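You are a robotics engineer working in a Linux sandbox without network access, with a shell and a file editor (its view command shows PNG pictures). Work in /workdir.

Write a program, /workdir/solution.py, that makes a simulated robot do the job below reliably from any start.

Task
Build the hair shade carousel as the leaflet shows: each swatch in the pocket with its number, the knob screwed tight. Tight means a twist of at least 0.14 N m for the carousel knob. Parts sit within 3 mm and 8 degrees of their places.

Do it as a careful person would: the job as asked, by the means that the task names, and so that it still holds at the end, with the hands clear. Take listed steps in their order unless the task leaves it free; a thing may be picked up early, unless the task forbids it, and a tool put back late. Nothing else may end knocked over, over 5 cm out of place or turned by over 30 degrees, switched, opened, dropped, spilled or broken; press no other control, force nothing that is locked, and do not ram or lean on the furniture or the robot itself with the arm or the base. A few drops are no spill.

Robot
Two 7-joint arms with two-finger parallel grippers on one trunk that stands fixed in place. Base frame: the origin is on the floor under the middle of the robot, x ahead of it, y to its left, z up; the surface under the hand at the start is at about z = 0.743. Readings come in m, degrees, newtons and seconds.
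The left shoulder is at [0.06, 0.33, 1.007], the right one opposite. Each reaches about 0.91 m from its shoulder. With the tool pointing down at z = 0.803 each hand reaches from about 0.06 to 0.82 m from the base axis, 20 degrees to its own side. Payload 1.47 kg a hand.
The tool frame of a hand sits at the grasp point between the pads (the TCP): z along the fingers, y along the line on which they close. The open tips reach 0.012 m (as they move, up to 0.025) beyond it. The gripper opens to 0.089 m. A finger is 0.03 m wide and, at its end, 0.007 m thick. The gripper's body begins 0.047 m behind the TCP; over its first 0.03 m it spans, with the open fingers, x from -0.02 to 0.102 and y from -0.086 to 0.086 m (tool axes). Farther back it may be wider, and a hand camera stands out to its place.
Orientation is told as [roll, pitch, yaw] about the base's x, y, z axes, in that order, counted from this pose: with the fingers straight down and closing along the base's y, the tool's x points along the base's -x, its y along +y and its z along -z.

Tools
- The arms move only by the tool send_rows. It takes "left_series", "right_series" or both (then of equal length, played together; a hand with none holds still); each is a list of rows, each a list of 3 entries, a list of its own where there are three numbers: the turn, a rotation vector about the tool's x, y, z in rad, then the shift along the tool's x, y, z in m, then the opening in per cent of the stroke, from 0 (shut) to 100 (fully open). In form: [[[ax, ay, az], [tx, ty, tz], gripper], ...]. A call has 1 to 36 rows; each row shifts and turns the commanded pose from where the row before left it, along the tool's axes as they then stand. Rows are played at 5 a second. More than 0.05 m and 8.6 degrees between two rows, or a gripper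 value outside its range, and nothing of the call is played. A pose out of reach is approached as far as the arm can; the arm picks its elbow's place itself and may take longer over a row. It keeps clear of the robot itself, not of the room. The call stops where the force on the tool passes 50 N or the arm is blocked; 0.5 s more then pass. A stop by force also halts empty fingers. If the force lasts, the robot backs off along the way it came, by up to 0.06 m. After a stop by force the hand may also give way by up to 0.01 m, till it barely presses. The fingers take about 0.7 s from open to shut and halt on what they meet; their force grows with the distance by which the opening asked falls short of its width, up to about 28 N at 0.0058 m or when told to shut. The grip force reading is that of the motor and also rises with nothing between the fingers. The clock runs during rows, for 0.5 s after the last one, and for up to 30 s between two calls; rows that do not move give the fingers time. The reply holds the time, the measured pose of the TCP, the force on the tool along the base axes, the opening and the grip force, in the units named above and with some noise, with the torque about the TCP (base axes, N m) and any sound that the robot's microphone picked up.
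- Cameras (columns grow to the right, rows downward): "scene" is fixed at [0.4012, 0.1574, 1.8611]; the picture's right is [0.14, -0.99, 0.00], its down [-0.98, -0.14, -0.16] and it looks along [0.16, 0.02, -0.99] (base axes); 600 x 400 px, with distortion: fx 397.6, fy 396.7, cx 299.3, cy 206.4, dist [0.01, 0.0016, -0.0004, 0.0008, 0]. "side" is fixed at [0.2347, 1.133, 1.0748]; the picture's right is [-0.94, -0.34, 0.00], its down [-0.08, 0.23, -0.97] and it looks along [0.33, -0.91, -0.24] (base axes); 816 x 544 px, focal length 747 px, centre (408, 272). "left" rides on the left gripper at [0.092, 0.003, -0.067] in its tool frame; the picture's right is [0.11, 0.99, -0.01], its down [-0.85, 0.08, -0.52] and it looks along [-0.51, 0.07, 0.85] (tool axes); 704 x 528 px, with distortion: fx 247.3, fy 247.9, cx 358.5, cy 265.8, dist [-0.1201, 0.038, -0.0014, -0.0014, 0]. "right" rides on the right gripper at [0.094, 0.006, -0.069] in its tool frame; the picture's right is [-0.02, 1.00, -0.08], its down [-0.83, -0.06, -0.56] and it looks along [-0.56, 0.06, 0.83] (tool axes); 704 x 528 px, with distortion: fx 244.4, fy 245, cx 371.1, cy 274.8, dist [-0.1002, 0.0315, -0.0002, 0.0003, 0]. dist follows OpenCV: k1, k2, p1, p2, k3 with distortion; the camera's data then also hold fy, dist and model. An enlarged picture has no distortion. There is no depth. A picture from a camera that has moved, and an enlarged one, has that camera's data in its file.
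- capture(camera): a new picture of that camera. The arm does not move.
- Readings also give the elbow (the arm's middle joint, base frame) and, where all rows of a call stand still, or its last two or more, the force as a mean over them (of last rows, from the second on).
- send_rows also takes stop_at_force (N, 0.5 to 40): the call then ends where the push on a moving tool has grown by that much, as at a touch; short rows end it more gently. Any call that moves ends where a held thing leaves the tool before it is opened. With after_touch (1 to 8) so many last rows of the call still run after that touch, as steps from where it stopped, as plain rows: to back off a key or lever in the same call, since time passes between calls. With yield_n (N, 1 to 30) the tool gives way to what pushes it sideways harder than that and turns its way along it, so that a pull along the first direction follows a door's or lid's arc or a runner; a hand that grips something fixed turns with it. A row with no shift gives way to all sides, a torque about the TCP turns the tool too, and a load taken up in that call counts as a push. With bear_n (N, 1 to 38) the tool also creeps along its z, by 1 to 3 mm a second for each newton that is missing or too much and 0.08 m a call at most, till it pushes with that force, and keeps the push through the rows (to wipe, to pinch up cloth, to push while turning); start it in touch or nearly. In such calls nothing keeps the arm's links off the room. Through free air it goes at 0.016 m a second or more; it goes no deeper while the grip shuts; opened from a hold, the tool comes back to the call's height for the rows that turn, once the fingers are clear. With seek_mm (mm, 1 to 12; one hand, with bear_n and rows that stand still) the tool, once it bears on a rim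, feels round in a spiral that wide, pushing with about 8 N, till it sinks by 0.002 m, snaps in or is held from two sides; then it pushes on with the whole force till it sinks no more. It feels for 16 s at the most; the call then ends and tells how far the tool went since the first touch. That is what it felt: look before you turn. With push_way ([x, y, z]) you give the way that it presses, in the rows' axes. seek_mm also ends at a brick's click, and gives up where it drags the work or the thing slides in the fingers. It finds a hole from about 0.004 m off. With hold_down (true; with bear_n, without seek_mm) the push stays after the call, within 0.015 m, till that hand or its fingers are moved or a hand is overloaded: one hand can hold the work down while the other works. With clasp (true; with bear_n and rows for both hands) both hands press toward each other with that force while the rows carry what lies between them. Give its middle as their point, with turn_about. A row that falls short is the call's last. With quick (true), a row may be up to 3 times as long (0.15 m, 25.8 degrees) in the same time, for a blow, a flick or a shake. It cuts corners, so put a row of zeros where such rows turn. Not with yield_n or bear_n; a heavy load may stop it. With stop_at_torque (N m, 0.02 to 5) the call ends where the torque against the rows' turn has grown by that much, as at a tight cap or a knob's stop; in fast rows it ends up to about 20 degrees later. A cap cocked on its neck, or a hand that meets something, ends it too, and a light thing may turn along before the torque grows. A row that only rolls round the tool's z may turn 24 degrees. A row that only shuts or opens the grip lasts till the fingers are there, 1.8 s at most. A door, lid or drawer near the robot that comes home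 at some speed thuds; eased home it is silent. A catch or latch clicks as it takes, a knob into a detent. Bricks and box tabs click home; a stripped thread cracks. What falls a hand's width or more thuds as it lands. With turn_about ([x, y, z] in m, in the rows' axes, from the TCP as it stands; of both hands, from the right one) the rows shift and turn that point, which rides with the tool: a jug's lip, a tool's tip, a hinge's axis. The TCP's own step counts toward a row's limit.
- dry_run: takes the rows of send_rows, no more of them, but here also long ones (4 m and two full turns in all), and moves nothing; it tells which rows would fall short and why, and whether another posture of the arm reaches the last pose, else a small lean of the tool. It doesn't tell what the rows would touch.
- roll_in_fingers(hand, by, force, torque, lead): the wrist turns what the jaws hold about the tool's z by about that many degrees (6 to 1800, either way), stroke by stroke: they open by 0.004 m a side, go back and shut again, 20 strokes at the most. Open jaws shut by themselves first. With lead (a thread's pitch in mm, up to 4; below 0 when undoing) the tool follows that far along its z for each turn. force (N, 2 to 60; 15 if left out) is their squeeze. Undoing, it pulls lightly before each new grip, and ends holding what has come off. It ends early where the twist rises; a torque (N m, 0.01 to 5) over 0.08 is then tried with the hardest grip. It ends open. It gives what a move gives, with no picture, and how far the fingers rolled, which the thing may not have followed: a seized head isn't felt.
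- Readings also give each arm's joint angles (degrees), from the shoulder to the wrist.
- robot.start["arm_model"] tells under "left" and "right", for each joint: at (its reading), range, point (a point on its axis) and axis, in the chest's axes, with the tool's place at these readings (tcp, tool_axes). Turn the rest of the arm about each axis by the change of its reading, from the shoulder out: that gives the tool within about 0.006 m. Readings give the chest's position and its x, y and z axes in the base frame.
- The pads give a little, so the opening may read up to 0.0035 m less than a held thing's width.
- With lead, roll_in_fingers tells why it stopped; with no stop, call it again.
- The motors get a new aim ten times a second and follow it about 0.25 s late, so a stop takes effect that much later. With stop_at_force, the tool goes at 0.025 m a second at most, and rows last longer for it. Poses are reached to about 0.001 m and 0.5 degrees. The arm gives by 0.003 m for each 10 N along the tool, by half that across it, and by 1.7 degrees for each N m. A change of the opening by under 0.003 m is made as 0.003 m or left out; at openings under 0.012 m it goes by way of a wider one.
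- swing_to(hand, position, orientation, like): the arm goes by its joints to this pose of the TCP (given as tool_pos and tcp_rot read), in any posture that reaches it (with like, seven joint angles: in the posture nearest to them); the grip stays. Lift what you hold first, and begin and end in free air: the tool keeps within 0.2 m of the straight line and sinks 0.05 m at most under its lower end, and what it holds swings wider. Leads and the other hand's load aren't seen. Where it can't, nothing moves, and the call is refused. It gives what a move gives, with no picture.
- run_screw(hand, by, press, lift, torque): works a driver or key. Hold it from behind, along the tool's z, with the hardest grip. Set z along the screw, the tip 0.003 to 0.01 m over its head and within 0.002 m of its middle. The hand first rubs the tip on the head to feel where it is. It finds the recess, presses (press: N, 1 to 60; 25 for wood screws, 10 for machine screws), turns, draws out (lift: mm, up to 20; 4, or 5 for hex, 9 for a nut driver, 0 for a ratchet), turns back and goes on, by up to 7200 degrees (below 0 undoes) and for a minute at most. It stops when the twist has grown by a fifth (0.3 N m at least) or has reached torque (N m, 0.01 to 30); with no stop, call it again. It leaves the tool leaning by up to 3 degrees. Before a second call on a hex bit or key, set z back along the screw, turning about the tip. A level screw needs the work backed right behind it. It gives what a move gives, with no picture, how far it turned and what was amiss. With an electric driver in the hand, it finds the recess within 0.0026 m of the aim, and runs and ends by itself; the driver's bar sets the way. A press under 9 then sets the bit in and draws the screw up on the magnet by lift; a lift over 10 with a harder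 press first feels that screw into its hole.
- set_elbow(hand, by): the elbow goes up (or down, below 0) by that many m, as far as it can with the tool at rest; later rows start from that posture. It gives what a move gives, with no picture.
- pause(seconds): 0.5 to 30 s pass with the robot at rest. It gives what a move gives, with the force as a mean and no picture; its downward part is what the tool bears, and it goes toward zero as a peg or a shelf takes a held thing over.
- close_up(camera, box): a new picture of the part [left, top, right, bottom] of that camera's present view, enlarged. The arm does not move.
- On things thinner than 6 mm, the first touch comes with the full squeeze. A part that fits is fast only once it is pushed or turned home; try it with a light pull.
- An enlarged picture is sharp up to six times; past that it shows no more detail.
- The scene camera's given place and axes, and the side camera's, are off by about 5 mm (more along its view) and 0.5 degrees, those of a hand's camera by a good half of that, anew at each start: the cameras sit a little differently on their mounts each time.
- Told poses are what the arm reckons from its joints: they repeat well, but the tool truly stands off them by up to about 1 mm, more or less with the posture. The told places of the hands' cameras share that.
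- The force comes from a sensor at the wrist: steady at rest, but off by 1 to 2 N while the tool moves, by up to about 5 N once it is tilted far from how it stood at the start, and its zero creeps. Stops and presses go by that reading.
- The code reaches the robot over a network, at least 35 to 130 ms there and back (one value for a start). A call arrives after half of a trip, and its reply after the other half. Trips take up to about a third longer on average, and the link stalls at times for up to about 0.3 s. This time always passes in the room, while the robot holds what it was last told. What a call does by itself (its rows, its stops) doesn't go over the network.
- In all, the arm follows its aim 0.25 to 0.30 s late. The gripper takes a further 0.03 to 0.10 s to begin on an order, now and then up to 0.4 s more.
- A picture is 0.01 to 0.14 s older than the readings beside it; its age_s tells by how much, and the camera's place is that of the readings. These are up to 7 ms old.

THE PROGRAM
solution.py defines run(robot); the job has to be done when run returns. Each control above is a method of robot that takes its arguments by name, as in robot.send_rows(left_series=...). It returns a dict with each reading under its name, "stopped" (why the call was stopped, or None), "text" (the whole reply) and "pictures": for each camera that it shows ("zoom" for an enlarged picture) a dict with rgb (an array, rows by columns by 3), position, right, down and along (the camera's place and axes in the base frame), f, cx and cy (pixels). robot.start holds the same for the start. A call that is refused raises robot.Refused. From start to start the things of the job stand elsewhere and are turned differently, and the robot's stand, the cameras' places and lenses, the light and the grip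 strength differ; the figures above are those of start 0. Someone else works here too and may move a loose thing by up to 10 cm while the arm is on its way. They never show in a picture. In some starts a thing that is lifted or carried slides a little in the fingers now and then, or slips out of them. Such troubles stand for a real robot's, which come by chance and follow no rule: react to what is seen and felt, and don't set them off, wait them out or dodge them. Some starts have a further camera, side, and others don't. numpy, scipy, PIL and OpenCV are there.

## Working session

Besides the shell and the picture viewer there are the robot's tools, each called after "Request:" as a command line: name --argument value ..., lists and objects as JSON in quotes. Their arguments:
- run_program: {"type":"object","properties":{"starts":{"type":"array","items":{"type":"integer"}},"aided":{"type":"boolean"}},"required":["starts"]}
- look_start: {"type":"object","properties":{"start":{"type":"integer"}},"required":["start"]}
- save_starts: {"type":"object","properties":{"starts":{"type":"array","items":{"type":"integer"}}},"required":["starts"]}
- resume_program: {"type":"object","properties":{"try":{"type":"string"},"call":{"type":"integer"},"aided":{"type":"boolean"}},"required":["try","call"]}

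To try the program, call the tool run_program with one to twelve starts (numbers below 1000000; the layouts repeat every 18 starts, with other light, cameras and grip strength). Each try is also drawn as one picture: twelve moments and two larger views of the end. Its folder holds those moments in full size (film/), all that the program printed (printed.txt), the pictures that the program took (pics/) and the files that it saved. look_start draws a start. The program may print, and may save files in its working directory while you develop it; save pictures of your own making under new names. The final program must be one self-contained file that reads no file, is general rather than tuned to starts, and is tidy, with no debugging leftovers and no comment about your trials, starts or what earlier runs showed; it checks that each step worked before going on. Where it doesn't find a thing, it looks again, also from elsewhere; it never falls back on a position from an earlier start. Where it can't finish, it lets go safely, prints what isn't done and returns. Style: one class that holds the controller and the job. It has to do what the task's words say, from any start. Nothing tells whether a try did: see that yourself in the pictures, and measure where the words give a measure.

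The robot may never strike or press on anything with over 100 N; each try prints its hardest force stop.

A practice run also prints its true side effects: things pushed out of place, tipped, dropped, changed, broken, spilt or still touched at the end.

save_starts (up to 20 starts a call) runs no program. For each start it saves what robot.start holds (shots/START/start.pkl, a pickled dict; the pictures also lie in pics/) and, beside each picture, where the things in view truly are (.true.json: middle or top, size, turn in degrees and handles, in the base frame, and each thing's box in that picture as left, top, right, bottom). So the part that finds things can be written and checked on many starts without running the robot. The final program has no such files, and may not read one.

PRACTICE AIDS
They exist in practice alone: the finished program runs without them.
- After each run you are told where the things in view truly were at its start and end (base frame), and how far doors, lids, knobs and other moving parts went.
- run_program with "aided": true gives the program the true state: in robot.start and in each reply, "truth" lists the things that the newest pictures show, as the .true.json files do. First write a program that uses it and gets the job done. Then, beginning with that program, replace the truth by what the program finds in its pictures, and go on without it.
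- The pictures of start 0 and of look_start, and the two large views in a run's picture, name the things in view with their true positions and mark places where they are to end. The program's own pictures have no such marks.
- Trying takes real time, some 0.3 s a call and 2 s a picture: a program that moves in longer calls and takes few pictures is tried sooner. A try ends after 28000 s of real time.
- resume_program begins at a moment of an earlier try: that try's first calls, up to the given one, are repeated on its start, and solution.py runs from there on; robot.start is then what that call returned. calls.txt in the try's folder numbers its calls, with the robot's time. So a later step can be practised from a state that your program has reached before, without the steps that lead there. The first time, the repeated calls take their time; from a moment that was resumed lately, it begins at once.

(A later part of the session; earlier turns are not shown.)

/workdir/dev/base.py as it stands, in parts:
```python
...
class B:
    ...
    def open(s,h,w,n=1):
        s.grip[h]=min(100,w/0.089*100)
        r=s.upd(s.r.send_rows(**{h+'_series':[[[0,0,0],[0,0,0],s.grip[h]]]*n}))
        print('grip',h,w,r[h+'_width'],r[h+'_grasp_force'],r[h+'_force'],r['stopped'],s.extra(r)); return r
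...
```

```bash
cd /workdir && cat dev/meas.py && cat dev/glyphs.txt
```

```text
import numpy as np,cv2,pickle,sys
from scipy.spatial.transform import Rotation as Rot
sys.path.insert(0,'dev'); from grid import grid
R0=np.diag([-1.,1,-1])
def mkview(e):
    p=e['pic'];h=e['cam']
    v=dict(R=np.stack([p['right'],p['down'],p['along']],1),c=np.array(p['position']),f=p['f'],cx=p['cx']-.5,cy=p['cy']-.5,rgb=p['rgb'],hand=h)
    v['img']=cv2.GaussianBlur(p['rgb'].astype(np.float32),(0,0),0.9)
    if h in('left','right'):
        v['tp']=np.array(e['st'][h+'_tool_pos']); v['tR']=Rot.from_euler('xyz',e['st'][h+'_tcp_rot'],degrees=True).as_matrix()@R0; v['w']=e['st'][h+'_width']
    return v
def cam(v,m):
    return v['c']+v['tR']@m[:3], v['R']@Rot.from_rotvec(m[3:6]).as_matrix()
def proj(v,P,m):
    c,R=cam(v,m); q=(P-c)@R
    return np.stack([v['cx']+v['f']*q[:,0]/q[:,2],v['cy']+v['f']*q[:,1]/q[:,2]],1)
def line(a,b,n,trim=.12):
    a,b=np.array(a,float),np.array(b,float); t=np.linspace(trim,1-trim,n)[:,None]
    return np.hstack([a+(b-a)*t,np.tile((b-a)/np.linalg.norm(b-a),(n,1))])
def arc(r,z,n,a0=0,a1=2*np.pi):
    a=a0+(np.arange(n)+.5)/n*(a1-a0); return np.stack([r*np.cos(a),r*np.sin(a),z+0*a,-np.sin(a),np.cos(a),0*a],1)
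def rz(a): return np.array([[np.cos(a),-np.sin(a),0],[np.sin(a),np.cos(a),0],[0,0,1]])
def tf(E,R,t=0): return np.hstack([E[:,:3]@R.T+t,E[:,3:6]@R.T,E[:,6:]])
def pol(E,p): return np.hstack([E,np.full((len(E),1),p)])
def hidden(P,eye,boxes):
    h=np.zeros(len(P),bool)
    for c,R,half in boxes:
        o=(P-c)@R; d=(eye-P)@R; d[np.abs(d)<1e-9]=1e-9
        t1=(-np.array(half)-o)/d; t2=(np.array(half)-o)/d
        lo=np.minimum(t1,t2).max(1); hi=np.maximum(t1,t2).min(1)
        h|=(hi>np.maximum(lo,0))&(lo<1)
    return h
def search(v,uv,n,reach,sign):
    s=np.arange(-reach-2,reach+2.01,.5); t=np.stack([-n[:,1],n[:,0]],1)
    pr=0
    for o in(-1.5,0,1.5):
        q=(uv[:,None]+s[None,:,None]*n[:,None]+o*t[:,None]).astype(np.float32)
        pr=pr+cv2.remap(v['img'],q[...,0],q[...,1],cv2.INTER_LINEAR,borderMode=cv2.BORDER_REPLICATE)/3
    d=pr[:,2:]-pr[:,:-2]; g=np.linalg.norm(d,axis=2); g[d.sum(2)*sign[:,None]<0]=0; s=s[1:-1]
    pk=(g[:,1:-1]>=g[:,:-2])&(g[:,1:-1]>g[:,2:]); sc=np.where(pk,g[:,1:-1],0)**.7*np.exp(-.5*(s[1:-1]/reach)**2*1.5)
    i=sc.argmax(1)+1; k=np.arange(len(i)); a,b,c=g[k,i-1],g[k,i],g[k,i+1]
    return s[i]+.25*(a-c)/np.minimum(a-2*b+c,-1e-6), (b>2.5)&(sc.max(1)>0)
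def fit(views,model,x,sig,reaches=(20,12,8,5,3,2,2),show=None):
    names=[k for k in sig]; x=dict(x); x0=dict(x)
    M=lambda x:np.array([x.get(k,0) for k in('mx','my','mz','ma','mb','mc')])
    for reach in reaches:
        obs=[]
        for v in views:
            eye=cam(v,M(x))[0]; E,boxes=model(x,eye,v)
            uv=proj(v,E[:,:3],M(x)); t=proj(v,E[:,:3]+1e-4*E[:,3:6],M(x))-uv; t/=np.linalg.norm(t,axis=1)[:,None]; n=np.stack([t[:,1],-t[:,0]],1)
            off,ok=search(v,uv,n,reach,E[:,6]); H,W=v['img'].shape[:2]
            ok&=~hidden(E[:,:3],eye,boxes)&(uv[:,0]>3)&(uv[:,0]<W-4)&(uv[:,1]>3)&(uv[:,1]<H-4)
            obs.append((v,eye,ok,(uv+off[:,None]*n)[ok],n[ok]))
        resv=lambda x:[((proj(v,model(x,eye,v)[0][ok,:3],M(x))-q)*n).sum(1) for v,eye,ok,q,n in obs]
        res=lambda x:np.concatenate(resv(x))
        r=res(x); S=np.array([sig[k] for k in names])
        J=np.stack([(res({**x,k:x[k]+sig[k]*1e-3})-r)*1e3 for k in names],1); d=np.zeros(len(S)); p=np.array([x[k]-x0[k] for k in names])/S
        for it in range(8):
            e=r+J@d; w=1/(1+(e/max(.4,reach/5))**2)**2/.5**2
            A=(J.T*w)@J+np.eye(len(S)); d=-np.linalg.solve(A,(J.T*w)@r+p)
        for k,dd in zip(names,d*S): x[k]+=dd
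    rv=resv(x); print('n',[len(a) for a in rv],'med',[round(float(np.median(abs(a))),2) for a in rv])
    sd=np.sqrt(np.diag(np.linalg.inv(A)))*S
    print(' '.join(f"{k}={x[k]:.5g}±{s:.1g}" for k,s in zip(names,sd)))
    if show:
        ims=[]
        for v,eye,ok,q,n in obs:
            im=v['rgb'][:,:,::-1].copy()
            for u in proj(v,model(x,eye,v)[0][ok,:3],M(x)): cv2.circle(im,(int(u[0]*16),int(u[1]*16)),18,(0,255,0),-1,cv2.LINE_AA,4)
            ims.append(im)
        cv2.imwrite('v/a.png',grid(ims[:show],2 if show<=4 else 3))
    return x
MS=dict(mx=.003,my=.003,mz=.003,ma=.006,mb=.006,mc=.006)
def wheel(x,eye,v):
    E=[];B=[];g=x['gap']
    for i in range(8):
        a=np.pi/8
        S=[]
        if i<6:
            S+=[pol(arc(x['ro'],x['zd'],10,-a+.06,a-.06),-1),pol(arc(x['ri'],x['zd'],8,-a+.06,a-.06),1),
            tf(pol(line([x['ri'],-g,x['zd']],[x['ro'],-x['gap2'],x['zd']],6),1),rz(a+x['tw'])),tf(pol(line([x['ri'],g,x['zd']],[x['ro'],x['gap2'],x['zd']],6),-1),rz(-a+x['tw']))]
        r,w,t=x['rp'],x['pw'],x['pt']
        C=[(r-t,-w),(r+t,-w),(r+t,w),(r-t,w)]
        el=(eye-[x['x'],x['y'],x['z']])@rz(x['a']+i*np.pi/4)/x['k']*1000
        face=[el[1]<-w,el[0]>r+t,el[1]>w,el[0]<r-t] if 'face%d'%i not in v else v['face%d'%i]
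        v['face%d'%i]=face
        for j in range(4):
            z=x['zd'] if face[j] else x['zp']
            S.append(pol(line([*C[j],z],[*C[(j+1)%4],z],4 if j%2==0 else 7),-1 if (i>1 or j!=1) else 0))
        E.append(tf(np.vstack(S),rz(i*np.pi/4))); B.append((rz(i*np.pi/4)@[r,0,x['zp']/2],rz(i*np.pi/4),np.array([t,w,x['zp']/2])-.3))
    e=(eye-[x['x'],x['y'],x['z']])@rz(x['a']); ae=v.setdefault('ae',np.arctan2(e[1],e[0]))
    E+=[pol(arc(x['rb'],x['zh'],24),-1),pol(arc(x['rh'],x['zd'],12,ae-1,ae+1),-1),pol(arc(x['rh'],x['zh']-x['ch'],20,ae+1.8,ae+4.5),-1)]
    B+=[(np.array([0,0,x['zh']/2]),rz(a),np.array([.69*x['rh'],.69*x['rh'],x['zh']/2-.3])) for a in(0,.52,1.05)]
    R=rz(x['a']);k=x['k']/1000;t=np.array([x['x'],x['y'],x['z']]);E=np.vstack(E);E[:,:3]*=k
    return tf(E,R,t),[(R@c*k+t,R@Q,h*k) for c,Q,h in B]
GLYPHS = {
    ".": "10,4 9,6 9,20 12,21 26,20 27,19 26,4",
    "0": "33,1 27,2 20,5 15,10 10,16 7,26 6,34 5,56 8,73 11,80 14,85 23,91 29,92 38,93 45,92 "
         "51,89 56,85 59,80 64,66 65,55 66,41 62,23 59,15 56,10 47,3 39,1 | 34,14 41,16 44,19 "
         "47,26 48,40 48,59 46,71 42,78 36,80 31,79 26,76 23,66 22,55 22,34 24,23 28,17",
    "1": "9,3 8,5 8,13 9,15 27,16 30,18 30,73 29,75 27,75 9,65 8,67 9,76 30,91 46,91 47,89 47,19 "
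         "48,17 50,16 66,15 67,14 67,4 65,3",
    "2": "5,4 3,6 3,13 7,22 15,32 40,55 44,62 46,68 45,73 43,76 40,79 35,80 27,79 20,69 7,70 "
         "5,71 5,73 7,80 14,87 19,91 26,93 39,94 50,91 57,85 61,79 63,70 62,60 54,48 28,24 26,19 "
         "29,16 63,16 65,13 64,5 63,3",
    "3": "29,2 20,4 11,9 6,15 3,24 6,26 19,27 26,17 33,14 40,15 46,18 48,26 48,32 46,36 40,40 "
         "27,42 25,44 25,52 26,54 38,55 44,60 46,66 46,73 41,79 33,80 26,77 20,69 7,70 5,70 5,72 "
         "9,82 17,89 29,93 41,93 49,91 54,88 59,84 62,78 64,68 62,61 58,55 50,50 49,49 50,47 "
         "58,44 63,38 66,31 66,22 62,12 54,5 43,2",
    "4": "44,3 42,5 42,18 41,21 4,22 2,23 2,34 38,90 41,91 56,91 58,90 58,37 61,34 68,34 70,33 "
         "70,24 69,22 61,22 59,20 58,5 57,4 | 18,35 39,34 42,36 42,69 41,71 39,70 18,38 17,36",
    "5": "18,4 13,8 9,12 5,20 5,24 20,26 21,25 24,19 27,16 33,14 38,14 43,17 47,21 49,28 49,34 "
         "46,44 42,47 38,48 30,48 21,42 8,42 7,42 9,90 12,91 61,91 62,89 62,81 61,79 28,79 26,78 "
         "25,76 24,59 26,57 35,61 46,61 54,58 60,53 65,45 67,36 67,27 64,17 57,9 47,3 41,2 30,2",
    "6": "31,1 24,3 18,7 12,12 9,18 5,34 5,59 9,74 12,80 18,87 24,90 30,92 43,93 49,91 55,88 "
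         "61,81 63,73 61,72 49,70 41,79 38,80 32,79 28,76 25,71 23,65 22,54 24,53 31,58 39,60 "
         "47,59 56,55 61,50 65,41 66,34 66,24 62,13 54,6 44,2 | 35,14 41,15 45,18 48,24 49,30 "
         "48,36 46,42 42,45 37,46 32,46 28,44 24,38 23,34 23,28 26,20 31,16",
    "7": "19,3 18,5 19,14 25,37 32,51 48,77 46,79 7,78 5,81 6,90 8,92 64,91 65,89 65,79 49,51 "
         "42,34 38,20 36,4 33,3",
    "8": "27,2 18,4 12,8 8,12 5,19 4,29 6,36 10,43 19,49 18,51 11,56 8,61 6,68 6,74 10,83 17,89 "
         "27,92 42,92 49,91 56,87 61,83 64,76 64,67 63,61 60,56 52,49 60,43 64,38 66,31 66,21 "
         "62,12 55,6 44,2 | 34,54 39,55 43,57 46,60 47,65 47,72 45,77 42,80 36,82 31,82 28,80 "
         "24,76 23,70 24,63 26,59 29,56 | 33,12 39,13 44,15 47,18 48,23 49,31 47,38 43,42 38,43 "
         "32,43 27,41 23,37 22,31 22,24 23,19 27,15",
}
```

Request:
resume_program --try "004_start0" --call 66 --aided true

```text
start 0: the program ran to its end; ended at 291 s after 128 calls; force stops 2, the hardest at 55 N; side effects: the hand isn't clear of shade knob; picture: runs/008_start0/film.png
truly, at the start (base frame, m): carousel foot middle [0.56, 0.232, 0.781], turned 13.0 degrees; bearing ring middle [0.532, 0.614, 0.753], turned -144.0 degrees; shade wheel middle [0.672, 0.587, 0.764], turned -171.0 degrees; black hair swatch middle [0.599, -0.182, 0.786], turned 102.0 degrees; brown hair swatch middle [0.523, -0.051, 0.786], turned -75.0 degrees; purple hair swatch middle [0.61, -0.017, 0.786], turned 84.0 degrees; red hair swatch middle [0.564, -0.092, 0.786], turned 99.0 degrees; orange hair swatch middle [0.62, -0.114, 0.786], turned 122.0 degrees; gold hair swatch middle [0.681, -0.048, 0.786], turned 99.0 degrees; beige hair swatch middle [0.52, -0.144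, 0.786], turned 95.0 degrees; cream hair swatch middle [0.727, -0.128, 0.786], turned 104.0 degrees; carousel knob middle [0.595, 0.495, 0.758], turned 15.0 degrees; swatch tray middle [0.615, -0.087, 0.752], turned -78.0 degrees
truly, at the end (base frame, m): carousel foot middle [0.421, 0.148, 0.781], turned 12.0 degrees; bearing ring middle [0.421, 0.148, 0.77], turned -144.0 degrees; shade wheel middle [0.421, 0.148, 0.791], turned 170.0 degrees; black hair swatch middle [0.599, -0.182, 0.786], turned 102.0 degrees; brown hair swatch middle [0.523, -0.051, 0.786], turned -75.0 degrees; purple hair swatch middle [0.61, -0.017, 0.786], turned 84.0 degrees; red hair swatch middle [0.564, -0.092, 0.786], turned 99.0 degrees; orange hair swatch middle [0.62, -0.114, 0.786], turned 122.0 degrees; gold hair swatch middle [0.681, -0.048, 0.786], turned 99.0 degrees; beige hair swatch middle [0.52, -0.144, 0.786], turned 95.0 degrees; cream hair swatch middle [0.727, -0.128, 0.786], turned 104.0 degrees; carousel knob middle [0.421, 0.148, 0.818], turned -65.0 degrees; swatch tray middle [0.615, -0.087, 0.752], turned -78.0 degrees
.6, 9.65, 35.54] [-0.04, 0.24, 0.43] 0.029 -133.2  {'left_still pressing with': 35, 'stops so far': '2, the hardest at 55 N'}
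F 276.3 [0.4241, 0.1481, 0.8315] [0.3, 1.4, 2.0] [-13.54, 9.71, 35.73] [-0.03, 0.25, 0.24] 0.0297 -135.5  {'left_still pressing with': 35, 'stops so far': '2, the hardest at 55 N'}
F 277.9 [0.4247, 0.1479, 0.8317] [0.2, 1.1, -1.1] [-11.58, 7.82, 36.48] [0.1, 0.18, 0.25] 0.0297 -137.5  {'left_still pressing with': 35, 'stops so far': '2, the hardest at 55 N'}
   TRUE carousel knob [0.42, 0.148, 0.818] -65.0 0 [0.808, 0.828] {}
   TRUE carousel foot [0.42, 0.148, 0.781] 12.0 0 [0.743, 0.819] {}
F 279.6 [0.4252, 0.1474, 0.8315] [0.3, 1.1, -3.8] [-9.01, 8.07, 36.49] [0.15, 0.39, 0.29] 0.0297 -139.4  {'left_still pressing with': 35, 'stops so far': '2, the hardest at 55 N'}
F 281.2 [0.4256, 0.1471, 0.8315] [0.1, 0.9, -6.9] [-7.82, 5.78, 33.39] [0.29, 0.27, 0.31] 0.0297 -141.5  {'left_still pressing with': 35, 'stops so far': '2, the hardest at 55 N'}
F 282.8 [0.4262, 0.1467, 0.8311] [0.2, 1.2, -9.9] [-6.24, 6.15, 35.17] [0.18, 0.31, 0.29] 0.0297 -143.7  {'left_still pressing with': 35, 'stops so far': '2, the hardest at 55 N'}
   TRUE carousel knob [0.42, 0.148, 0.818] -65.0 0 [0.808, 0.828] {}
   TRUE carousel foot [0.42, 0.148, 0.781] 12.0 0 [0.743, 0.819] {}
F 284.5 [0.4262, 0.1463, 0.8311] [0.1, 0.9, -12.8] [-5.31, 5.56, 34.45] [0.13, 0.41, 0.26] 0.0297 -145.7  {'left_still pressing with': 35, 'stops so far': '2, the hardest at 55 N'}
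F 286.1 [0.4263, 0.146, 0.8314] [0.1, 0.9, -16.2] [-5.29, 4.25, 34.55] [0.22, 0.33, 0.15] 0.029 -148.2  {'left_still pressing with': 35, 'stops so far': '2, the hardest at 55 N'}
F 287.8 [0.4265, 0.1456, 0.8314] [0.1, 1.1, -18.8] [-5.29, 4.34, 34.92] [0.27, 0.32, 0.25] 0.0287 -150.1  {'left_still pressing with': 35, 'stops so far': '2, the hardest at 55 N'}
   TRUE carousel knob [0.421, 0.148, 0.818] -65.0 0 [0.808, 0.828] {}
   TRUE carousel foot [0.421, 0.148, 0.781] 12.0 0 [0.743, 0.819] {}
grip left 0.04 0.034 8.5 [-4.3, 3.9, 32.4] None {'stops so far': '2, the hardest at 55 N'}
move left [0.4265 0.1458 0.8804] err [ -3.7   3.4 -25.3] [ 0.1  0.1 -0. ] stopped in row 2 (left hand): the held thing left the tool; the commanded pose is now the measured one F [0.3, 0.0, 0.7] M [0.0, 0.03, -0.01] w 0.0403 J [113.1, -21.2, -85.5, 137.5, -28.2, 48.9, -151.6] {'stops so far': '2, the hardest at 55 N', 'stopped in row 2 (left hand)': 'the held thing left the tool; the commanded pose is now the measured one'}
```

View /workdir/start0/pics/000_scene.png

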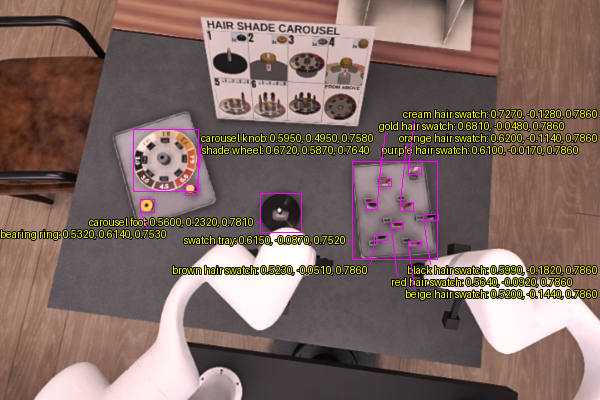

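View /workdir/start0/pics/000_side.png

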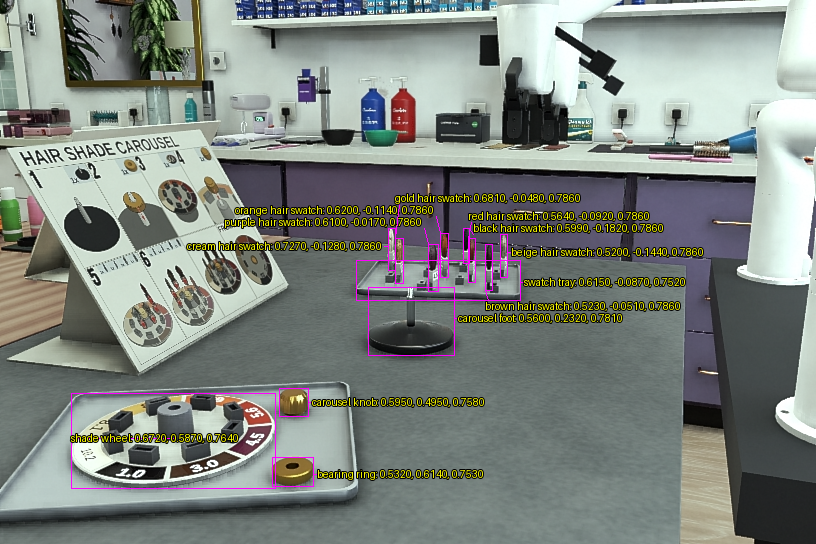

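```bash
cd /workdir && cut -c1-260 runs/008_start0/printed.txt | head -110
```

```text
move right [ 0.5 -0.3  1. ] err [0.3 0.3 0.2] [ 0.1 -0.1  0.2] None F [0.1, -0.2, 0.0] M [0.03, -0.01, 0.01] w 0.0888 J [38.2, -7.8, -32.5, 118.5, -4.6, 68.2, -82.2] {}
move right [ 0.55 -0.3   0.95] err [ 0.  -0.4  0. ] [-0.1 -0.1 -0.2] None F [-0.1, -0.2, 0.2] M [0.02, -0.03, 0.0] w 0.0888 J [33.5, 5.8, -31.1, 113.8, 3.3, 61.3, 0.8] {}
P [0, 0, 0] 1 [-0.1 -0.  -0.1] [-0.1 -0.  -0.1] [0.1, -0.1, -179.8] 97.6
P [0, 0, 0] 1 [-0.1 -0.  -0.1] [-0.1 -0.  -0.1] [0.1, -0.1, -179.8] 99.5
P [0, 0, 0] 1 [-0.1 -0.  -0.1] [-0.1 -0.  -0.1] [0.1, -0.1, -179.8] 101.3
P [0, 0, 0] 5 [-0.1 -0.  -0.1] [-0.1 -0.  -0.1] [0.1, -0.1, -179.8] 104.0
P [0, 0, 0] 5 [-0.1 -0.  -0.1] [-0.1 -0.  -0.1] [0.1, -0.1, -179.8] 106.7
P [0.0003, 0, 0] 1 [-0.4 -0.  -0.1] [-0.4 -0.  -0.1] [0.1, -0.1, -179.8] 108.6
P [0.0003, 0, 0] 1 [-0.7 -0.  -0.1] [-0.7 -0.  -0.1] [0.1, -0.1, -179.8] 110.5
P [0.0003, 0, 0] 1 [-0.1  0.1  0.1] [-0.2  0.1  0.1] [0.1, -0.1, -179.8] 112.4
P [0.0003, 0, 0] 1 [-0.5  0.1  0.1] [-0.5  0.1  0.1] [0.1, -0.1, -179.8] 114.3
P [0, 0, 0] 3 [-0.5  0.1  0.1] [-0.5  0.1  0.1] [0.1, -0.1, -179.8] 116.6
P [0, 0, 0] 3 [-0.5  0.1  0.1] [-0.5  0.1  0.1] [0.1, -0.1, -179.8] 118.8
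P [0, 0, 0.001] 5 [-0.1 -0.3  0.8] [ 0.1 -0.4  0.5] [0.1, -0.1, -179.8] 121.5
P [0, 0, 0.001] 5 [-0.2 -0.2  0.7] [-0.1 -0.2  0.4] [0.1, -0.1, -179.8] 124.2
P [0, 0, 0.001] 5 [ 0.2 -0.3 -0.1] [ 0.2 -0.3 -0.1] [0.1, -0.1, -179.8] 126.9
P [0, 0, 0.001] 5 [-0.1 -0.5  0.4] [-0.1 -0.5  0.4] [0.1, -0.1, -179.8] 129.6
P [0, 0, 0.001] 5 [-0.2 -0.4  0.4] [-0.1 -0.4  0.4] [0.1, -0.1, -179.8] 132.3
P [0, 0, 0.001] 5 [-0.1 -0.8  0.8] [-0.  -0.7  0.5] [0.1, -0.1, -179.8] 135.0
P [0, 0, 0] 3 [-0.  -0.7  0.5] [-0.  -0.7  0.5] [0.1, -0.1, -179.8] 137.3
P [0, 0, 0] 3 [-0.  -0.7  0.5] [-0.  -0.7  0.5] [0.1, -0.1, -179.8] 139.6
P [0, 0.0005, 0] 1 [ 0.2 -0.   0.3] [ 0.2 -0.1  0.3] [0.1, -0.1, -179.8] 141.4
P [0, -0.0005, 0] 1 [ 0.1 -0.4  0.4] [ 0.1 -0.4  0.3] [0.1, -0.1, -179.8] 143.3
P [0, 0.0005, 0] 1 [ 0.2 -0.1  0.2] [ 0.2 -0.2  0.2] [0.1, -0.1, -179.8] 145.2
P [0, -0.0005, 0] 1 [ 0.1 -0.6  0.5] [ 0.1 -0.5  0.4] [0.1, -0.1, -179.8] 147.1
move left [0.4194 0.1507 0.8523] err [ 0.1 -0.6 -0.1] [0. 0. 0.] None F [0.0, -0.4, -0.4] M [0.05, 0.01, -0.01] w 0.0287 J [124.5, 17.1, -98.4, 139.8, 24.4, 45.3, -111.6] {}
move left [0.4195 0.1495 0.8523] err [-0.1  0.  -0.1] [0. 0. 0.] None F [0.1, -0.4, 0.3] M [0.05, 0.03, -0.02] w 0.0287 J [124.3, 17.0, -98.0, 139.7, 24.3, 45.3, -111.4] {}
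move left [0.4195 0.1495 0.8373] err [-0.1  0.  11.6] [0. 0. 0.] stopped in row 6 (left hand): the force on the tool changed by as much as was asked; the commanded pose now lies on the row's line, as far along as the tool got F [0.0, -0.6, 0.0] M [0.09, 0.02, 
   TRUE carousel knob [0.42, 0.15, 0.829] 15.0 0 [0.818, 0.839] {}
grip left 0.04 0.0399 0.0 [-0.1, -0.6, 0.5] None {}
move left [0.4195 0.1495 0.8447] err [-0.8  0.1 -0.4] [0.2 0.2 0.2] None F [0.0, 0.0, 0.9] M [0.0, 0.0, -0.01] w 0.0399 J [112.9, 66.0, -97.4, 134.8, 67.6, 78.5, 101.2] {}
grip left 0 0.029 27.3 [-0.1, 2.3, 1.0] None {}
T 164.9 [0.419, 0.1487, 0.8438] [0.2, -0.1, 32.0] [-4.0, -0.3, 7.9] [0.1, 0.1, 0.01] 0.0287 -129.4  {}
   TRUE carousel knob [0.42, 0.149, 0.823] 106.0 0 [0.813, 0.834] {}
   TRUE carousel foot [0.42, 0.149, 0.781] 13.0 0 [0.743, 0.819] {}
grip left 0.04 0.0399 0.1 [0.0, -0.7, 0.5] None {}
move left [0.4195 0.1495 0.8437] err [ 0.1 -0.4 -0.4] [0.1 0.1 0.2] None F [-0.3, -0.6, 0.3] M [0.07, -0.03, -0.01] w 0.0403 J [113.5, 61.4, -96.2, 135.1, 65.0, 74.4, 96.5] {}
grip left 0 0.029 28.1 [0.1, -0.3, 0.5] None {}
T 178.0 [0.4197, 0.1491, 0.8428] [0.2, 0.2, 26.1] [-3.1, 0.4, 5.6] [0.09, 0.02, 0.01] 0.029 -132.6  {}
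   TRUE carousel knob [0.42, 0.149, 0.822] -166.0 0 [0.812, 0.833] {}
   TRUE carousel foot [0.42, 0.149, 0.781] 13.0 0 [0.743, 0.819] {}
grip left 0.04 0.0403 0.0 [0.1, -0.6, 0.6] None {}
move left [0.4195 0.1495 0.8427] err [-0.2 -0.3  0.4] [-0.1  0.2  0.1] None F [-0.1, -0.6, 0.1] M [0.06, -0.02, -0.02] w 0.0403 J [114.1, 58.7, -95.6, 135.5, 63.3, 71.8, 91.6] {}
grip left 0 0.0297 27.7 [-0.4, -0.8, 0.5] None {}
T 193.6 [0.419, 0.1488, 0.8423] [0.2, 0.1, 20.2] [-1.4, -2.6, 4.0] [0.13, -0.01, 0.02] 0.0297 -138.1  {}
   TRUE carousel knob [0.42, 0.149, 0.822] -77.0 0 [0.811, 0.832] {}
   TRUE carousel foot [0.42, 0.149, 0.781] 13.0 0 [0.743, 0.819] {}
grip left 0.04 0.0396 0.0 [-0.4, -0.3, 0.6] None {}
move left [0.4195 0.1495 0.8417] err [-1.1  0.2 -0.2] [-0.   0.2  0.1] None F [-0.3, -0.6, 0.3] M [0.09, -0.04, -0.02] w 0.0396 J [114.5, 56.4, -95.0, 135.9, 62.0, 69.7, 86.4] {}
grip left 0 0.0297 28.2 [2.5, 0.2, 0.4] None {}
T 207.7 [0.4193, 0.1489, 0.8405] [0.1, 0.3, 14.0] [-3.0, -0.3, 8.6] [0.03, 0.02, 0.02] 0.0297 -143.3  {}
   TRUE carousel knob [0.42, 0.149, 0.821] 13.0 0 [0.81, 0.831] {}
   TRUE carousel foot [0.42, 0.149, 0.781] 13.0 0 [0.743, 0.819] {}
grip left 0.04 0.0399 0.0 [-0.2, -0.2, 0.3] None {}
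move left [0.4195 0.1495 0.8407] err [-0.5  0.8 -0.3] [0.2 0.1 0.4] None F [0.0, -0.5, 0.5] M [0.06, -0.01, -0.01] w 0.0399 J [114.2, 55.3, -94.6, 135.9, 61.4, 68.9, 80.6] {}
grip left 0 0.0297 28.1 [1.4, -0.1, 0.3] None {}
T 220.7 [0.4187, 0.149, 0.8399] [-0.1, 0.3, 8.1] [-3.8, -1.6, 5.7] [0.06, 0.07, 0.01] 0.0297 -149.5  {}
   TRUE carousel knob [0.42, 0.149, 0.82] 103.0 0 [0.809, 0.83] {}
   TRUE carousel foot [0.42, 0.149, 0.781] 13.0 0 [0.743, 0.819] {}
grip left 0.04 0.0396 0.0 [-0.1, -0.6, 0.2] None {}
move left [0.4195 0.1495 0.8397] err [-0.4 -0.1 -0.2] [-0.  -0.4 -0.1] None F [-0.4, -0.3, 0.4] M [0.04, -0.06, -0.01] w 0.0396 J [114.4, 54.4, -94.4, 136.2, 61.4, 67.9, 74.7] {}
grip left 0 0.029 28.2 [0.5, -0.2, 0.2] None {}
T 234.8 [0.419, 0.1486, 0.8391] [0.0, 0.5, 2.0] [-4.6, 2.4, 9.9] [0.05, 0.11, 0.01] 0.0287 -154.2  {}
   TRUE carousel knob [0.419, 0.149, 0.819] -165.0 0 [0.809, 0.829] {}
   TRUE carousel foot [0.419, 0.149, 0.781] 12.0 0 [0.743, 0.819] {}
grip left 0.04 0.0399 0.1 [0.1, -0.5, 0.3] None {}
move left [0.4195 0.1495 0.8397] err [ 0.4 -0.2  0.1] [ 0.  -0.1  0.3] None F [0.1, -0.1, 0.0] M [0.0, 0.02, -0.01] w 0.0403 J [113.8, 58.3, -95.0, 135.6, 63.7, 71.1, 89.3] {}
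grip left 0 0.0297 27.7 [-2.9, -1.3, 0.7] None {}
T 249.2 [0.419, 0.1487, 0.8388] [0.2, 0.2, 48.0] [0.8, -0.2, 0.7] [0.06, 0.05, -0.09] 0.0297 -110.8 stopped in row 25 (left hand): the torque grew by the amount asked; the commanded pose is now the measured one {}
   TRUE carousel knob [0.419, 0.149, 0.818] -45.0 0 [0.808, 0.828] {}
   TRUE carousel foot [0.419, 0.149, 0.781] 12.0 0 [0.743, 0.819] {}
F 250.9 [0.4191, 0.1489, 0.8365] [0.4, 0.1, 45.4] [-5.09, 2.0, 8.81] [0.01, 0.18, 0.07] 0.0297 -110.2  {'left_still pressing with': 12}
F 252.5 [0.4198, 0.1488, 0.8357] [0.4, 0.2, 42.8] [-5.82, 2.7, 11.55] [0.13, 0.06, 0.08] 0.0297 -109.2  {'left_still pressing with': 12}
F 254.2 [0.4198, 0.1488, 0.8352] [0.3, 0.1, 39.5] [-4.28, 2.94, 11.33] [0.03, 0.16, 0.1] 0.0297 -111.9  {'left_still pressing with': 12}
   TRUE carousel knob [0.419, 0.149, 0.818] -50.0 0 [0.808, 0.828] {}
   TRUE carousel foot [0.419, 0.149, 0.781] 12.0 0 [0.743, 0.819] {}
F 255.8 [0.4196, 0.149, 0.8347] [0.5, 0.3, 36.6] [-5.51, 3.11, 12.56] [0.14, 0.03, 0.06] 0.0297 -111.0  {'left_still pressing with': 12}
F 257.5 [0.4201, 0.1489, 0.8336] [0.5, 0.3, 33.4] [-4.98, 3.0, 12.22] [0.13, 0.05, -0.04] 0.0297 -113.8  {'left_still pressing with': 12}
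F 259.1 [0.4201, 0.1488, 0.8329] [0.3, 0.3, 30.5] [-4.67, 3.14, 12.17] [0.12, 0.04, -0.03] 0.029 -115.9  {'left_still pressing with': 12}
   TRUE carousel knob [0.419, 0.149, 0.818] -51.0 0 [0.808, 0.828] {}
   TRUE carousel foot [0.419, 0.149, 0.781] 12.0 0 [0.743, 0.819] {}
F 260.8 [0.4205, 0.1489, 0.8319] [0.3, 0.3, 27.5] [-5.1, 3.38, 12.65] [0.07, 0.11, 0.01] 0.029 -117.8  {'left_still pressing with': 12}
F 262.4 [0.4207, 0.1489, 0.8318] [0.2, 0.3, 24.9] [-5.38, 3.64, 13.59] [0.07, 0.08, 0.16] 0.0287 -119.7  {'left_still pressing with': 12}
F 264.0 [0.4207, 0.1489, 0.8318] [0.1, 0.1, 21.8] [-2.8, 2.94, 11.96] [0.13, 0.07, 0.21] 0.0287 -121.9  {'left_still pressing with': 12}
   TRUE carousel knob [0.419, 0.149, 0.818] -55.0 0 [0.808, 0.828] {}
   TRUE carousel foot [0.419, 0.149, 0.781] 12.0 0 [0.743, 0.819] {}
F 265.7 [0.4207, 0.1488, 0.8318] [0.1, 0.0, 18.7] [-2.59, 2.54, 10.69] [0.04, 0.06, 0.24] 0.0287 -124.1  {'left_still pressing with': 12}
F 267.3 [0.4208, 0.1487, 0.8318] [0.1, 0.1, 15.9] [-1.2, 2.08, 9.69] [0.11, 0.05, 0.26] 0.0287 -126.0  {'left_still pressing with': 12}
F 268.9 [0.4209, 0.1486, 0.8318] [0.1, 0.0, 12.7] [-2.6, 2.88, 12.9] [0.11, 0.09, 0.24] 0.0287 -128.2  {'left_still pressing with': 12}
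   TRUE carousel knob [0.419, 0.149, 0.818] -63.0 0 [0.808, 0.828] {}
   TRUE carousel foot [0.419, 0.149, 0.781] 12.0 0 [0.743, 0.819] {}
F 270.2 [0.4208, 0.1483, 0.8317] [0.3, 0.4, 11.4] [-3.1, 1.0, 3.6] [-0.09, 0.07, -0.04] 0.0287 -129.1 stopped in row 3 (left hand): the force on the tool passed its limit at 52 N (the readings are from after the  {'stops so far': '1, the hardest at 52 N'}
F 271.4 [0.4217, 0.1484, 0.8315] [0.3, 1.1, 10.3] [-3.9, 1.1, 3.7] [-0.03, 0.08, -0.1] 0.0287 -129.9 stopped in row 3 (left hand): the force on the tool passed its limit at 55 N (the readings are from after the  {'stops so far': '2, the hardest at 55 N'}
F 273.0 [0.4222, 0.1482, 0.8315] [0.3, 1.2, 8.4] [-16.17, 9.88, 34.35] [-0.05, 0.24, 0.31] 0.0287 -131.2  {'left_still pressing with': 35, 'stops so far': '2, the hardest at 55 N'}
   TRUE carousel knob [0.42, 0.148, 0.818] -65.0 0 [0.808, 0.828] {}
   TRUE carousel foot [0.42, 0.149, 0.781] 13.0 0 [0.743, 0.819] {}
F 274.7 [0.4233, 0.1483, 0.8315] [0.3, 1.4, 5.3] [-14.6, 9.65, 35.54] [-0.04, 0.24, 0.43] 0.029 -133.2  {'left_still pressing with': 35, 'stops so far': '2, the hardest at 55 N'}
F 276.3 [0.4241, 0.1481, 0.8315] [0.3, 1.4, 2.0] [-13.54, 9.71, 35.73] [-0.03, 0.25, 0.24] 0.0297 -135.5  {'left_still pressing with': 35, 'stops so far': '2, the hardest at 55 N'}
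F 277.9 [0.4247, 0.1479, 0.8317] [0.2, 1.1, -1.1] [-11.58, 7.82, 36.48] [0.1, 0.18, 0.25] 0.0297 -137.5  {'left_still pressing with': 35, 'stops so far': '2, the hardest at 55 N'}
   TRUE carousel knob [0.42, 0.148, 0.818] -65.0 0 [0.808, 0.828] {}
   TRUE carousel foot [0.42, 0.148, 0.781] 12.0 0 [0.743, 0.819] {}
F 279.6 [0.4252, 0.1474, 0.8315] [0.3, 1.1, -3.8] [-9.01, 8.07, 36.49] [0.15, 0.39, 0.29] 0.0297 -139.4  {'left_still pressing with': 35, 'stops so far': '2, the hardest at 55 N'}
F 281.2 [0.4256, 0.1471, 0.8315] [0.1, 0.9, -6.9] [-7.82, 5.78, 33.39] [0.29, 0.27, 0.31] 0.0297 -141.5  {'left_still pressing with': 35, 'stops so far': '2, the hardest at 55 N'}
F 282.8 [0.4262, 0.1467, 0.8311] [0.2, 1.2, -9.9] [-6.24, 6.15, 35.17] [0.18, 0.31, 0.29] 0.0297 -143.7  {'left_still pressing with': 35, 'stops so far': '2, the hardest at 55 N'}
   TRUE carousel knob [0.42, 0.148, 0.818] -65.0 0 [0.808, 0.828] {}
   TRUE carousel foot [0.42, 0.148, 0.781] 12.0 0 [0.743, 0.819] {}
F 284.5 [0.4262, 0.1463, 0.8311] [0.1, 0.9, -12.8] [-5.31, 5.56, 34.45] [0.13, 0.41, 0.26] 0.0297 -145.7  {'left_still pressing with': 35, 'stops so far': '2, the hardest at 55 N'}
F 286.1 [0.4263, 0.146, 0.8314] [0.1, 0.9, -16.2] [-5.29, 4.25, 34.55] [0.22, 0.33, 0.15] 0.029 -148.2  {'left_still pressing with': 35, 'stops so far': '2, the hardest at 55 N'}
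F 287.8 [0.4265, 0.1456, 0.8314] [0.1, 1.1, -18.8] [-5.29, 4.34, 34.92] [0.27, 0.32, 0.25] 0.0287 -150.1  {'left_still pressing with': 35, 'stops so far': '2, the hardest at 55 N'}
   TRUE carousel knob [0.421, 0.148, 0.818] -65.0 0 [0.808, 0.828] {}
```

```bash
cd /workdir && cat dev/showlog.py dev/grid.py; python3 - <<'E'
import pickle
for r in('005_start9','006_start0'):
    L=pickle.load(open(f'runs/{r}/log.pkl','rb')); print(r,[(i,e['tag'],e['cam'],round(e['pic']['f'])) for i,e in enumerate(L) if e['tag']])
E
for f in dev/m2.py dev/m4.py dev/m5.py; do echo "## $f"; cat $f; done; grep -n "knob" runs/004_start0/printed.txt | tail -3; grep -n "foot" runs/004_start0/printed.txt | tail -2
```

```text
import sys,pickle,cv2
sys.path.insert(0,'dev'); from grid import grid
L=pickle.load(open(sys.argv[1]+'/log.pkl','rb')); tags=sys.argv[2].split(','); cols=int(sys.argv[3]); w=int(sys.argv[4])
ims=[]
for i,e in enumerate(L):
    if e['tag'] in tags or str(i) in tags:
        im=e['pic']['rgb'][:,:,::-1]; im=cv2.resize(im,(w,w*im.shape[0]//im.shape[1]),interpolation=cv2.INTER_AREA); cv2.putText(im,f"{i} {e['tag']}",(3,12),0,0.45,(0,255,0),1); ims.append(im)
cv2.imwrite('v/a.png',grid(ims,cols))
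import sys,cv2,numpy as np
def grid(ims,cols,w=None):
    if w: ims=[cv2.resize(i,(w,int(i.shape[0]*w/i.shape[1])),interpolation=cv2.INTER_AREA if w<i.shape[1] else cv2.INTER_CUBIC) for i in ims]
    H=max(i.shape[0] for i in ims);W=max(i.shape[1] for i in ims)
    rows=(len(ims)+cols-1)//cols
    o=np.zeros((rows*H,cols*W,3),np.uint8)
    for k,i in enumerate(ims):
        if i.ndim==2: i=cv2.cvtColor(i,cv2.COLOR_GRAY2BGR)
        o[k//cols*H:k//cols*H+i.shape[0],k%cols*W:k%cols*W+i.shape[1]]=i
    return o
if __name__=='__main__':
    out,cols,w=sys.argv[1],int(sys.argv[2]),int(sys.argv[3])
    ims=[]
    for f in sys.argv[4:]:
        i=cv2.imread(f); 
        if w: i=cv2.resize(i,(w,int(i.shape[0]*w/i.shape[1])),interpolation=cv2.INTER_AREA)
        p=f.split('/')
        cv2.putText(i,(p[1] if len(p)>2 else '')+' '+p[-1][:-4],(3,12),0,0.42,(0,255,0),1); ims.append(i)
    cv2.imwrite(out,grid(ims,cols))
005_start9 [(0, 'wheel', 'left', 500), (1, 'wheelfull', 'left', 251), (2, 'wheel', 'left', 465), (3, 'wheelfull', 'left', 251), (4, 'wheel', 'left', 497), (5, 'wheelfull', 'left', 251), (6, 'wheel', 'left', 371), (7, 'wheelfull', 'left', 251), (8, 'wheel', 'left', 487), (9, 'wheelfull', 'left', 251), (10, 'wheel', 'left', 436), (11, 'wheelfull', 'left', 251), (12, 'wheel', 'left', 712), (13, 'wheelfull', 'left', 251), (14, 'wheel', 'left', 437), (15, 'wheelfull', 'left', 251), (16, 'bearing ring', 'left', 1458), (17, 'carousel knob', 'left', 1458), (18, 'bearing ring', 'left', 1456), (19, 'carousel knob', 'left', 1458), (20, 'bearing ring', 'left', 1470), (21, 'carousel knob', 'left', 1470), (22, 'foot', 'left', 673), (23, 'foot', 'left', 1470), (24, 'foot', 'left', 659), (25, 'foot', 'left', 1462), (26, 'foot', 'left', 592), (27, 'foot', 'left', 1466), (28, 'foot', 'left',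 662), (29, 'foot', 'left', 1470), (30, 'sw', 'right', 936), (31, 'sw', 'right', 1460), (32, 'sw', 'right', 810), (33, 'sw', 'right', 1445), (34, 'sw', 'right', 937), (35, 'sw', 'right', 1464), (36, 'sw', 'right', 930), (37, 'sw', 'right', 1464), (38, 'sw', 'right', 886), (39, 'sw', 'right', 1481), (41, 'held', 'right', 681), (42, 'held', 'right', 681), (44, 'held', 'right', 673)]
006_start0 [(4, 'full', 'right', 225), (5, 'wheel', 'right', 470), (6, 'wheel', 'right', 512), (7, 'wheel', 'right', 390), (8, 'wheel', 'right', 495), (9, 'wheel', 'right', 695), (10, 'black', 'right', 1441), (11, 'black', 'right', 1441), (12, 'brown', 'right', 1442), (13, 'brown', 'right', 1443), (14, 'purple', 'right', 1442), (15, 'purple', 'right', 1443), (16, 'red', 'right', 1442), (17, 'red', 'right', 1441), (18, 'orange', 'right', 1442), (19, 'orange', 'right', 1442), (20, 'gold', 'right', 1443), (21, 'gold', 'right', 1441), (22, 'beige', 'right', 1441), (23, 'beige', 'right', 1442), (24, 'cream', 'right', 1442), (25, 'cream', 'right', 1442), (26, 'held', 'right', 1415), (28, 'hover', 'right', 1432), (30, 'side', 'side', 4468), (31, 'hover', 'right', 1432), (33, 'hover', 'right', 1432), (35, 'hover', 'right', 1432), (37, 'hover', 'right', 1432), (39, 'hover', 'right', 1434), (41, 'hover', 'right', 1430), (43, 'hover', 'right', 1432), (45, 'side', 'side', 4484), (47, 'hover', 'right', 1427), (49, 'side', 'side', 4484)]
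## dev/m2.py
from meas import *
L=pickle.load(open('runs/005_start9/log.pkl','rb'))
def place(x,E,B=()):
    R=rz(x['a']);k=x['k']/1000;t=np.array([x['x'],x['y'],x['z']]);E=np.vstack(E);E[:,:3]*=k
    return tf(E,R,t),[(R@c*k+t,R@Q,np.array(h)*k) for c,Q,h in B]
def sw(x,eye,v):
    e=v.setdefault('e',(eye-[x['x'],x['y'],x['z']])@rz(x['a'])*1000/x['k']); s=np.sign(e[0]); E=[]
    t=s*x['lt']
    if abs(e[0])>20:
        C=[(-x['lw'],x['l0']),(x['lw'],x['l0']),(x['lw'],x['l1']),(-x['lw'],x['l1'])]
        E+=[pol(line([t,*C[j]],[t,*C[(j+1)%4]],10),0) for j in range(4)]
    for w,t,z0,z1 in((x['tw'],x['tt'],x['t0'],x['b0']),(x['bw'],x['bt'],x['b0'],x['b1'])):
        C=[(-t,-w),(t,-w),(t,w),(-t,w)]; face=[e[1]<-10,e[0]>4,e[1]>10,e[0]<-4]
        for j in range(4):
            if face[j]: E.append(pol(line([*C[j],z0],[*C[(j+1)%4],z0],8),0))
            elif z1>30: E.append(pol(line([*C[j],z1],[*C[(j+1)%4],z1],8),0))
            if face[j]!=face[j-1]: E.append(pol(line([*C[j],z0],[*C[j],z1],8),0))
    I=np.eye(3)
    return place(x,E,[(np.array([0,0,26.]),I,[4.3,11,11]),(np.array([0,0,60.]),I,[4,12,21])])
V=[mkview(e) for i,e in enumerate(L) if i in(31,33,35,37,39,41,30,32,34)]
x=dict(x=.527,y=-.211,z=.7393,a=np.radians(76-90),k=1.065,lt=5,lw=10.5,l0=17.5,l1=35,tw=8.5,tt=2.9,t0=0.1,b0=14.5,bw=12,bt=4.8,b1=38,**{k:0 for k in MS})
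P=dict(x=.001,y=.001,z=.001,a=.02)
x=fit(V,sw,x,{**P,**MS},(30,20,12,8,5))
x=fit(V,sw,x,{**P,**MS,**{k:1.5 for k in 'lt lw l0 l1 tw tt b0 bw bt b1'.split()}},(8,6,4,3,2,2),show=6)
m=np.array([x[k] for k in MS])
ims=[]
def ortho(v,o,ax,ay,n,res):
    g=np.stack(np.meshgrid(np.arange(n[0])-n[0]/2,np.arange(n[1])-n[1]/2),-1).reshape(-1,2)*res*1.065e-3
    uv=proj(v,o+g[:,:1]*ax+g[:,1:]*ay,m).astype(np.float32).reshape(n[1],n[0],2)
    im=cv2.remap(v['rgb'][:,:,::-1],uv[...,0],uv[...,1],cv2.INTER_CUBIC)
    for i in range(0,n[0],50):
        for j in range(0,n[1],50): cv2.circle(im,(i,j),1,(0,255,0),-1)
    return im
R=rz(x['a']);o=np.array([x['x'],x['y'],x['z']]);Z=np.array([0,0,1.])
ims=[ortho(mkview(L[30]),o+Z*.045*1.065,R[:,1],-Z,(400,900),.1),ortho(mkview(L[31]),o+Z*.045*1.065-R[:,0]*x['lt']*1.065e-3,-R[:,1],-Z,(400,900),.1),ortho(mkview(L[38]),o+Z*.014*1.065+R[:,0]*.026,R[:,0],R[:,1],(400,900),.05)]
cv2.imwrite('v/a.png',np.hstack([grid([cv2.imread('v/a.png')],1,1800)[:,:600],*ims]))
## dev/m4.py
import pickle,cv2,numpy as np
from scipy import ndimage as nd
from grid import grid
N='black brown purple red orange gold beige cream'.split(); TX='1.0 3.0 4.5 5.6 6.4 7.3 8.1 10.2'.split()
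def rect(im):
    g=cv2.GaussianBlur(im.mean(2).astype(np.float32),(0,0),3); Ls=[]
    for ax,c,sg in((1,600-502,1),(1,600+502,-1),(0,500-355,1),(0,500+355,-1)):
        G=g if ax==1 else g.T; mid=G.shape[0]//2; half=300 if ax==1 else 450
        d=sg*np.gradient(cv2.blur(G,(1,15)),axis=1)[mid-half:mid+half,c-35:c+35]; p=d.argmax(1)+c-35.; t=np.arange(mid-half,mid+half)
        ok=abs(p-np.median(p))<8; a,b=np.polyfit(t[ok],p[ok],1); Ls.append([1,-a,-b] if ax==1 else [-a,1,-b])
    C=[np.cross(Ls[i],Ls[j]) for i,j in((0,2),(1,2),(1,3),(0,3))]; C=np.float32([c[:2]/c[2] for c in C])
    w,h=502.5,354
    H=cv2.getPerspectiveTransform(C,np.float32([[600-w,500-h],[600+w,500-h],[600+w,500+h],[600-w,500+h]]))
    o=cv2.warpPerspective(im.mean(2).astype(np.float32),H,(1200,1000)); s=o[170:830,125:1075]; lo,hi=np.percentile(s,[8,70])
    r=np.zeros_like(o); r[170:830,125:1075]=np.clip((hi-s)/(hi-lo),0,1); return r
G={};ims=[]
for n,tx in zip(N,TX):
    a=np.mean([rect(i) for i in pickle.load(open(f'dev/lab_{n}.pkl','rb'))],0); ims.append((a*255).astype(np.uint8))
    lab,k=nd.label(cv2.GaussianBlur(a,(0,0),2)>.5); S=sorted([(s[1].start,i+1,s) for i,s in enumerate(nd.find_objects(lab)) if (lab[s]==i+1).sum()>1000])
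    print(tx,[(ch,(s[1].start-600)*.02,(s[1].stop-600)*.02,round((500-s[0].stop)*.02,2),round((500-s[0].start)*.02,2)) for ch,(_,i,s) in zip(tx,S)].__repr__().replace('0000000000001','').replace('00,',','))
    for j,(ch,(_,i,s)) in enumerate(zip(tx,S)): G.setdefault(ch,[]).append((tx,j,a*nd.binary_dilation(lab==i,iterations=14)))
pickle.dump(G,open('dev/glyph.pkl','wb'))
for ch,l in G.items(): print(ch,[(tx,j,np.round((np.array(nd.center_of_mass(a))[::-1]-[600,500])*[.02,-.02],3).tolist()) for tx,j,a in l])
## dev/m5.py
import pickle,cv2,numpy as np,textwrap
from scipy import ndimage as nd
G=pickle.load(open('dev/glyph.pkl','rb')); out={}
for ch in '.012345678':
    acc=[]
    for tx,j,a in G[ch]:
        if tx=='10.2' and ch!='2': continue
        sc=.718 if tx=='10.2' else 1; base={'10.2':-3.02,'4.5':-4.17}.get(tx,-4.33); adv=[3.565 if c=='.' else 7.13 for c in tx]
        left=(-.235 if sc==1 else -.225)+(-sum(adv)/2+sum(adv[:j]))*sc
        u,v=np.meshgrid(np.arange(-50,800)*.01,np.arange(-50,1050)*.01)
        acc.append(cv2.remap(a.astype(np.float32),(600+(left+u*sc)/.02).astype(np.float32),(500-(base+(v-.3)*sc)/.02).astype(np.float32),cv2.INTER_LINEAR))
    a=cv2.GaussianBlur(np.mean(acc,0),(0,0),3)
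    C,_=cv2.findContours((a>.46).astype(np.uint8),cv2.RETR_CCOMP,cv2.CHAIN_APPROX_NONE)
    P=[np.round((cv2.approxPolyDP(c,7,True)[:,0]-50)/10).astype(int) for c in C if len(c)>100]
    out[ch]=' | '.join(' '.join(f'{x},{y}' for x,y in p) for p in P); print(ch,[cv2.contourArea(p.astype(np.float32),True) for p in P])
s='GLYPHS = {\n'
for ch,t in out.items():
    ls=textwrap.wrap(t,86); s+=f'    "{ch}": '+'\n         '.join('"'+l+(' ' if i<len(ls)-1 else '')+'"' for i,l in enumerate(ls))+',\n'
s+='}\n'; open('dev/glyphs.txt','w').write(s); print(s)
113:   TRUE carousel knob [0.42, 0.15, 0.82] 14.0 0 [0.809, 0.83] {}
140:   TRUE carousel knob [0.419, 0.151, 0.818] -114.0 0 [0.808, 0.828] {}
144:   TRUE carousel knob [0.419, 0.151, 0.818] -114.0 0 [0.808, 0.828] {}
141:   TRUE carousel foot [0.419, 0.151, 0.781] 6.0 0 [0.743, 0.819] {}
145:   TRUE carousel foot [0.419, 0.151, 0.781] 6.0 0 [0.743, 0.819] {}
```

```bash
cd /workdir && python3 dev/showlog.py runs/005_start9 0,16,17,22,30,32,35,41,19 3 520 && cp v/a.png v/b.png && python3 dev/showlog.py runs/006_start0 4,5,9,10,24,28 3 520
```

```text
(no output)
```

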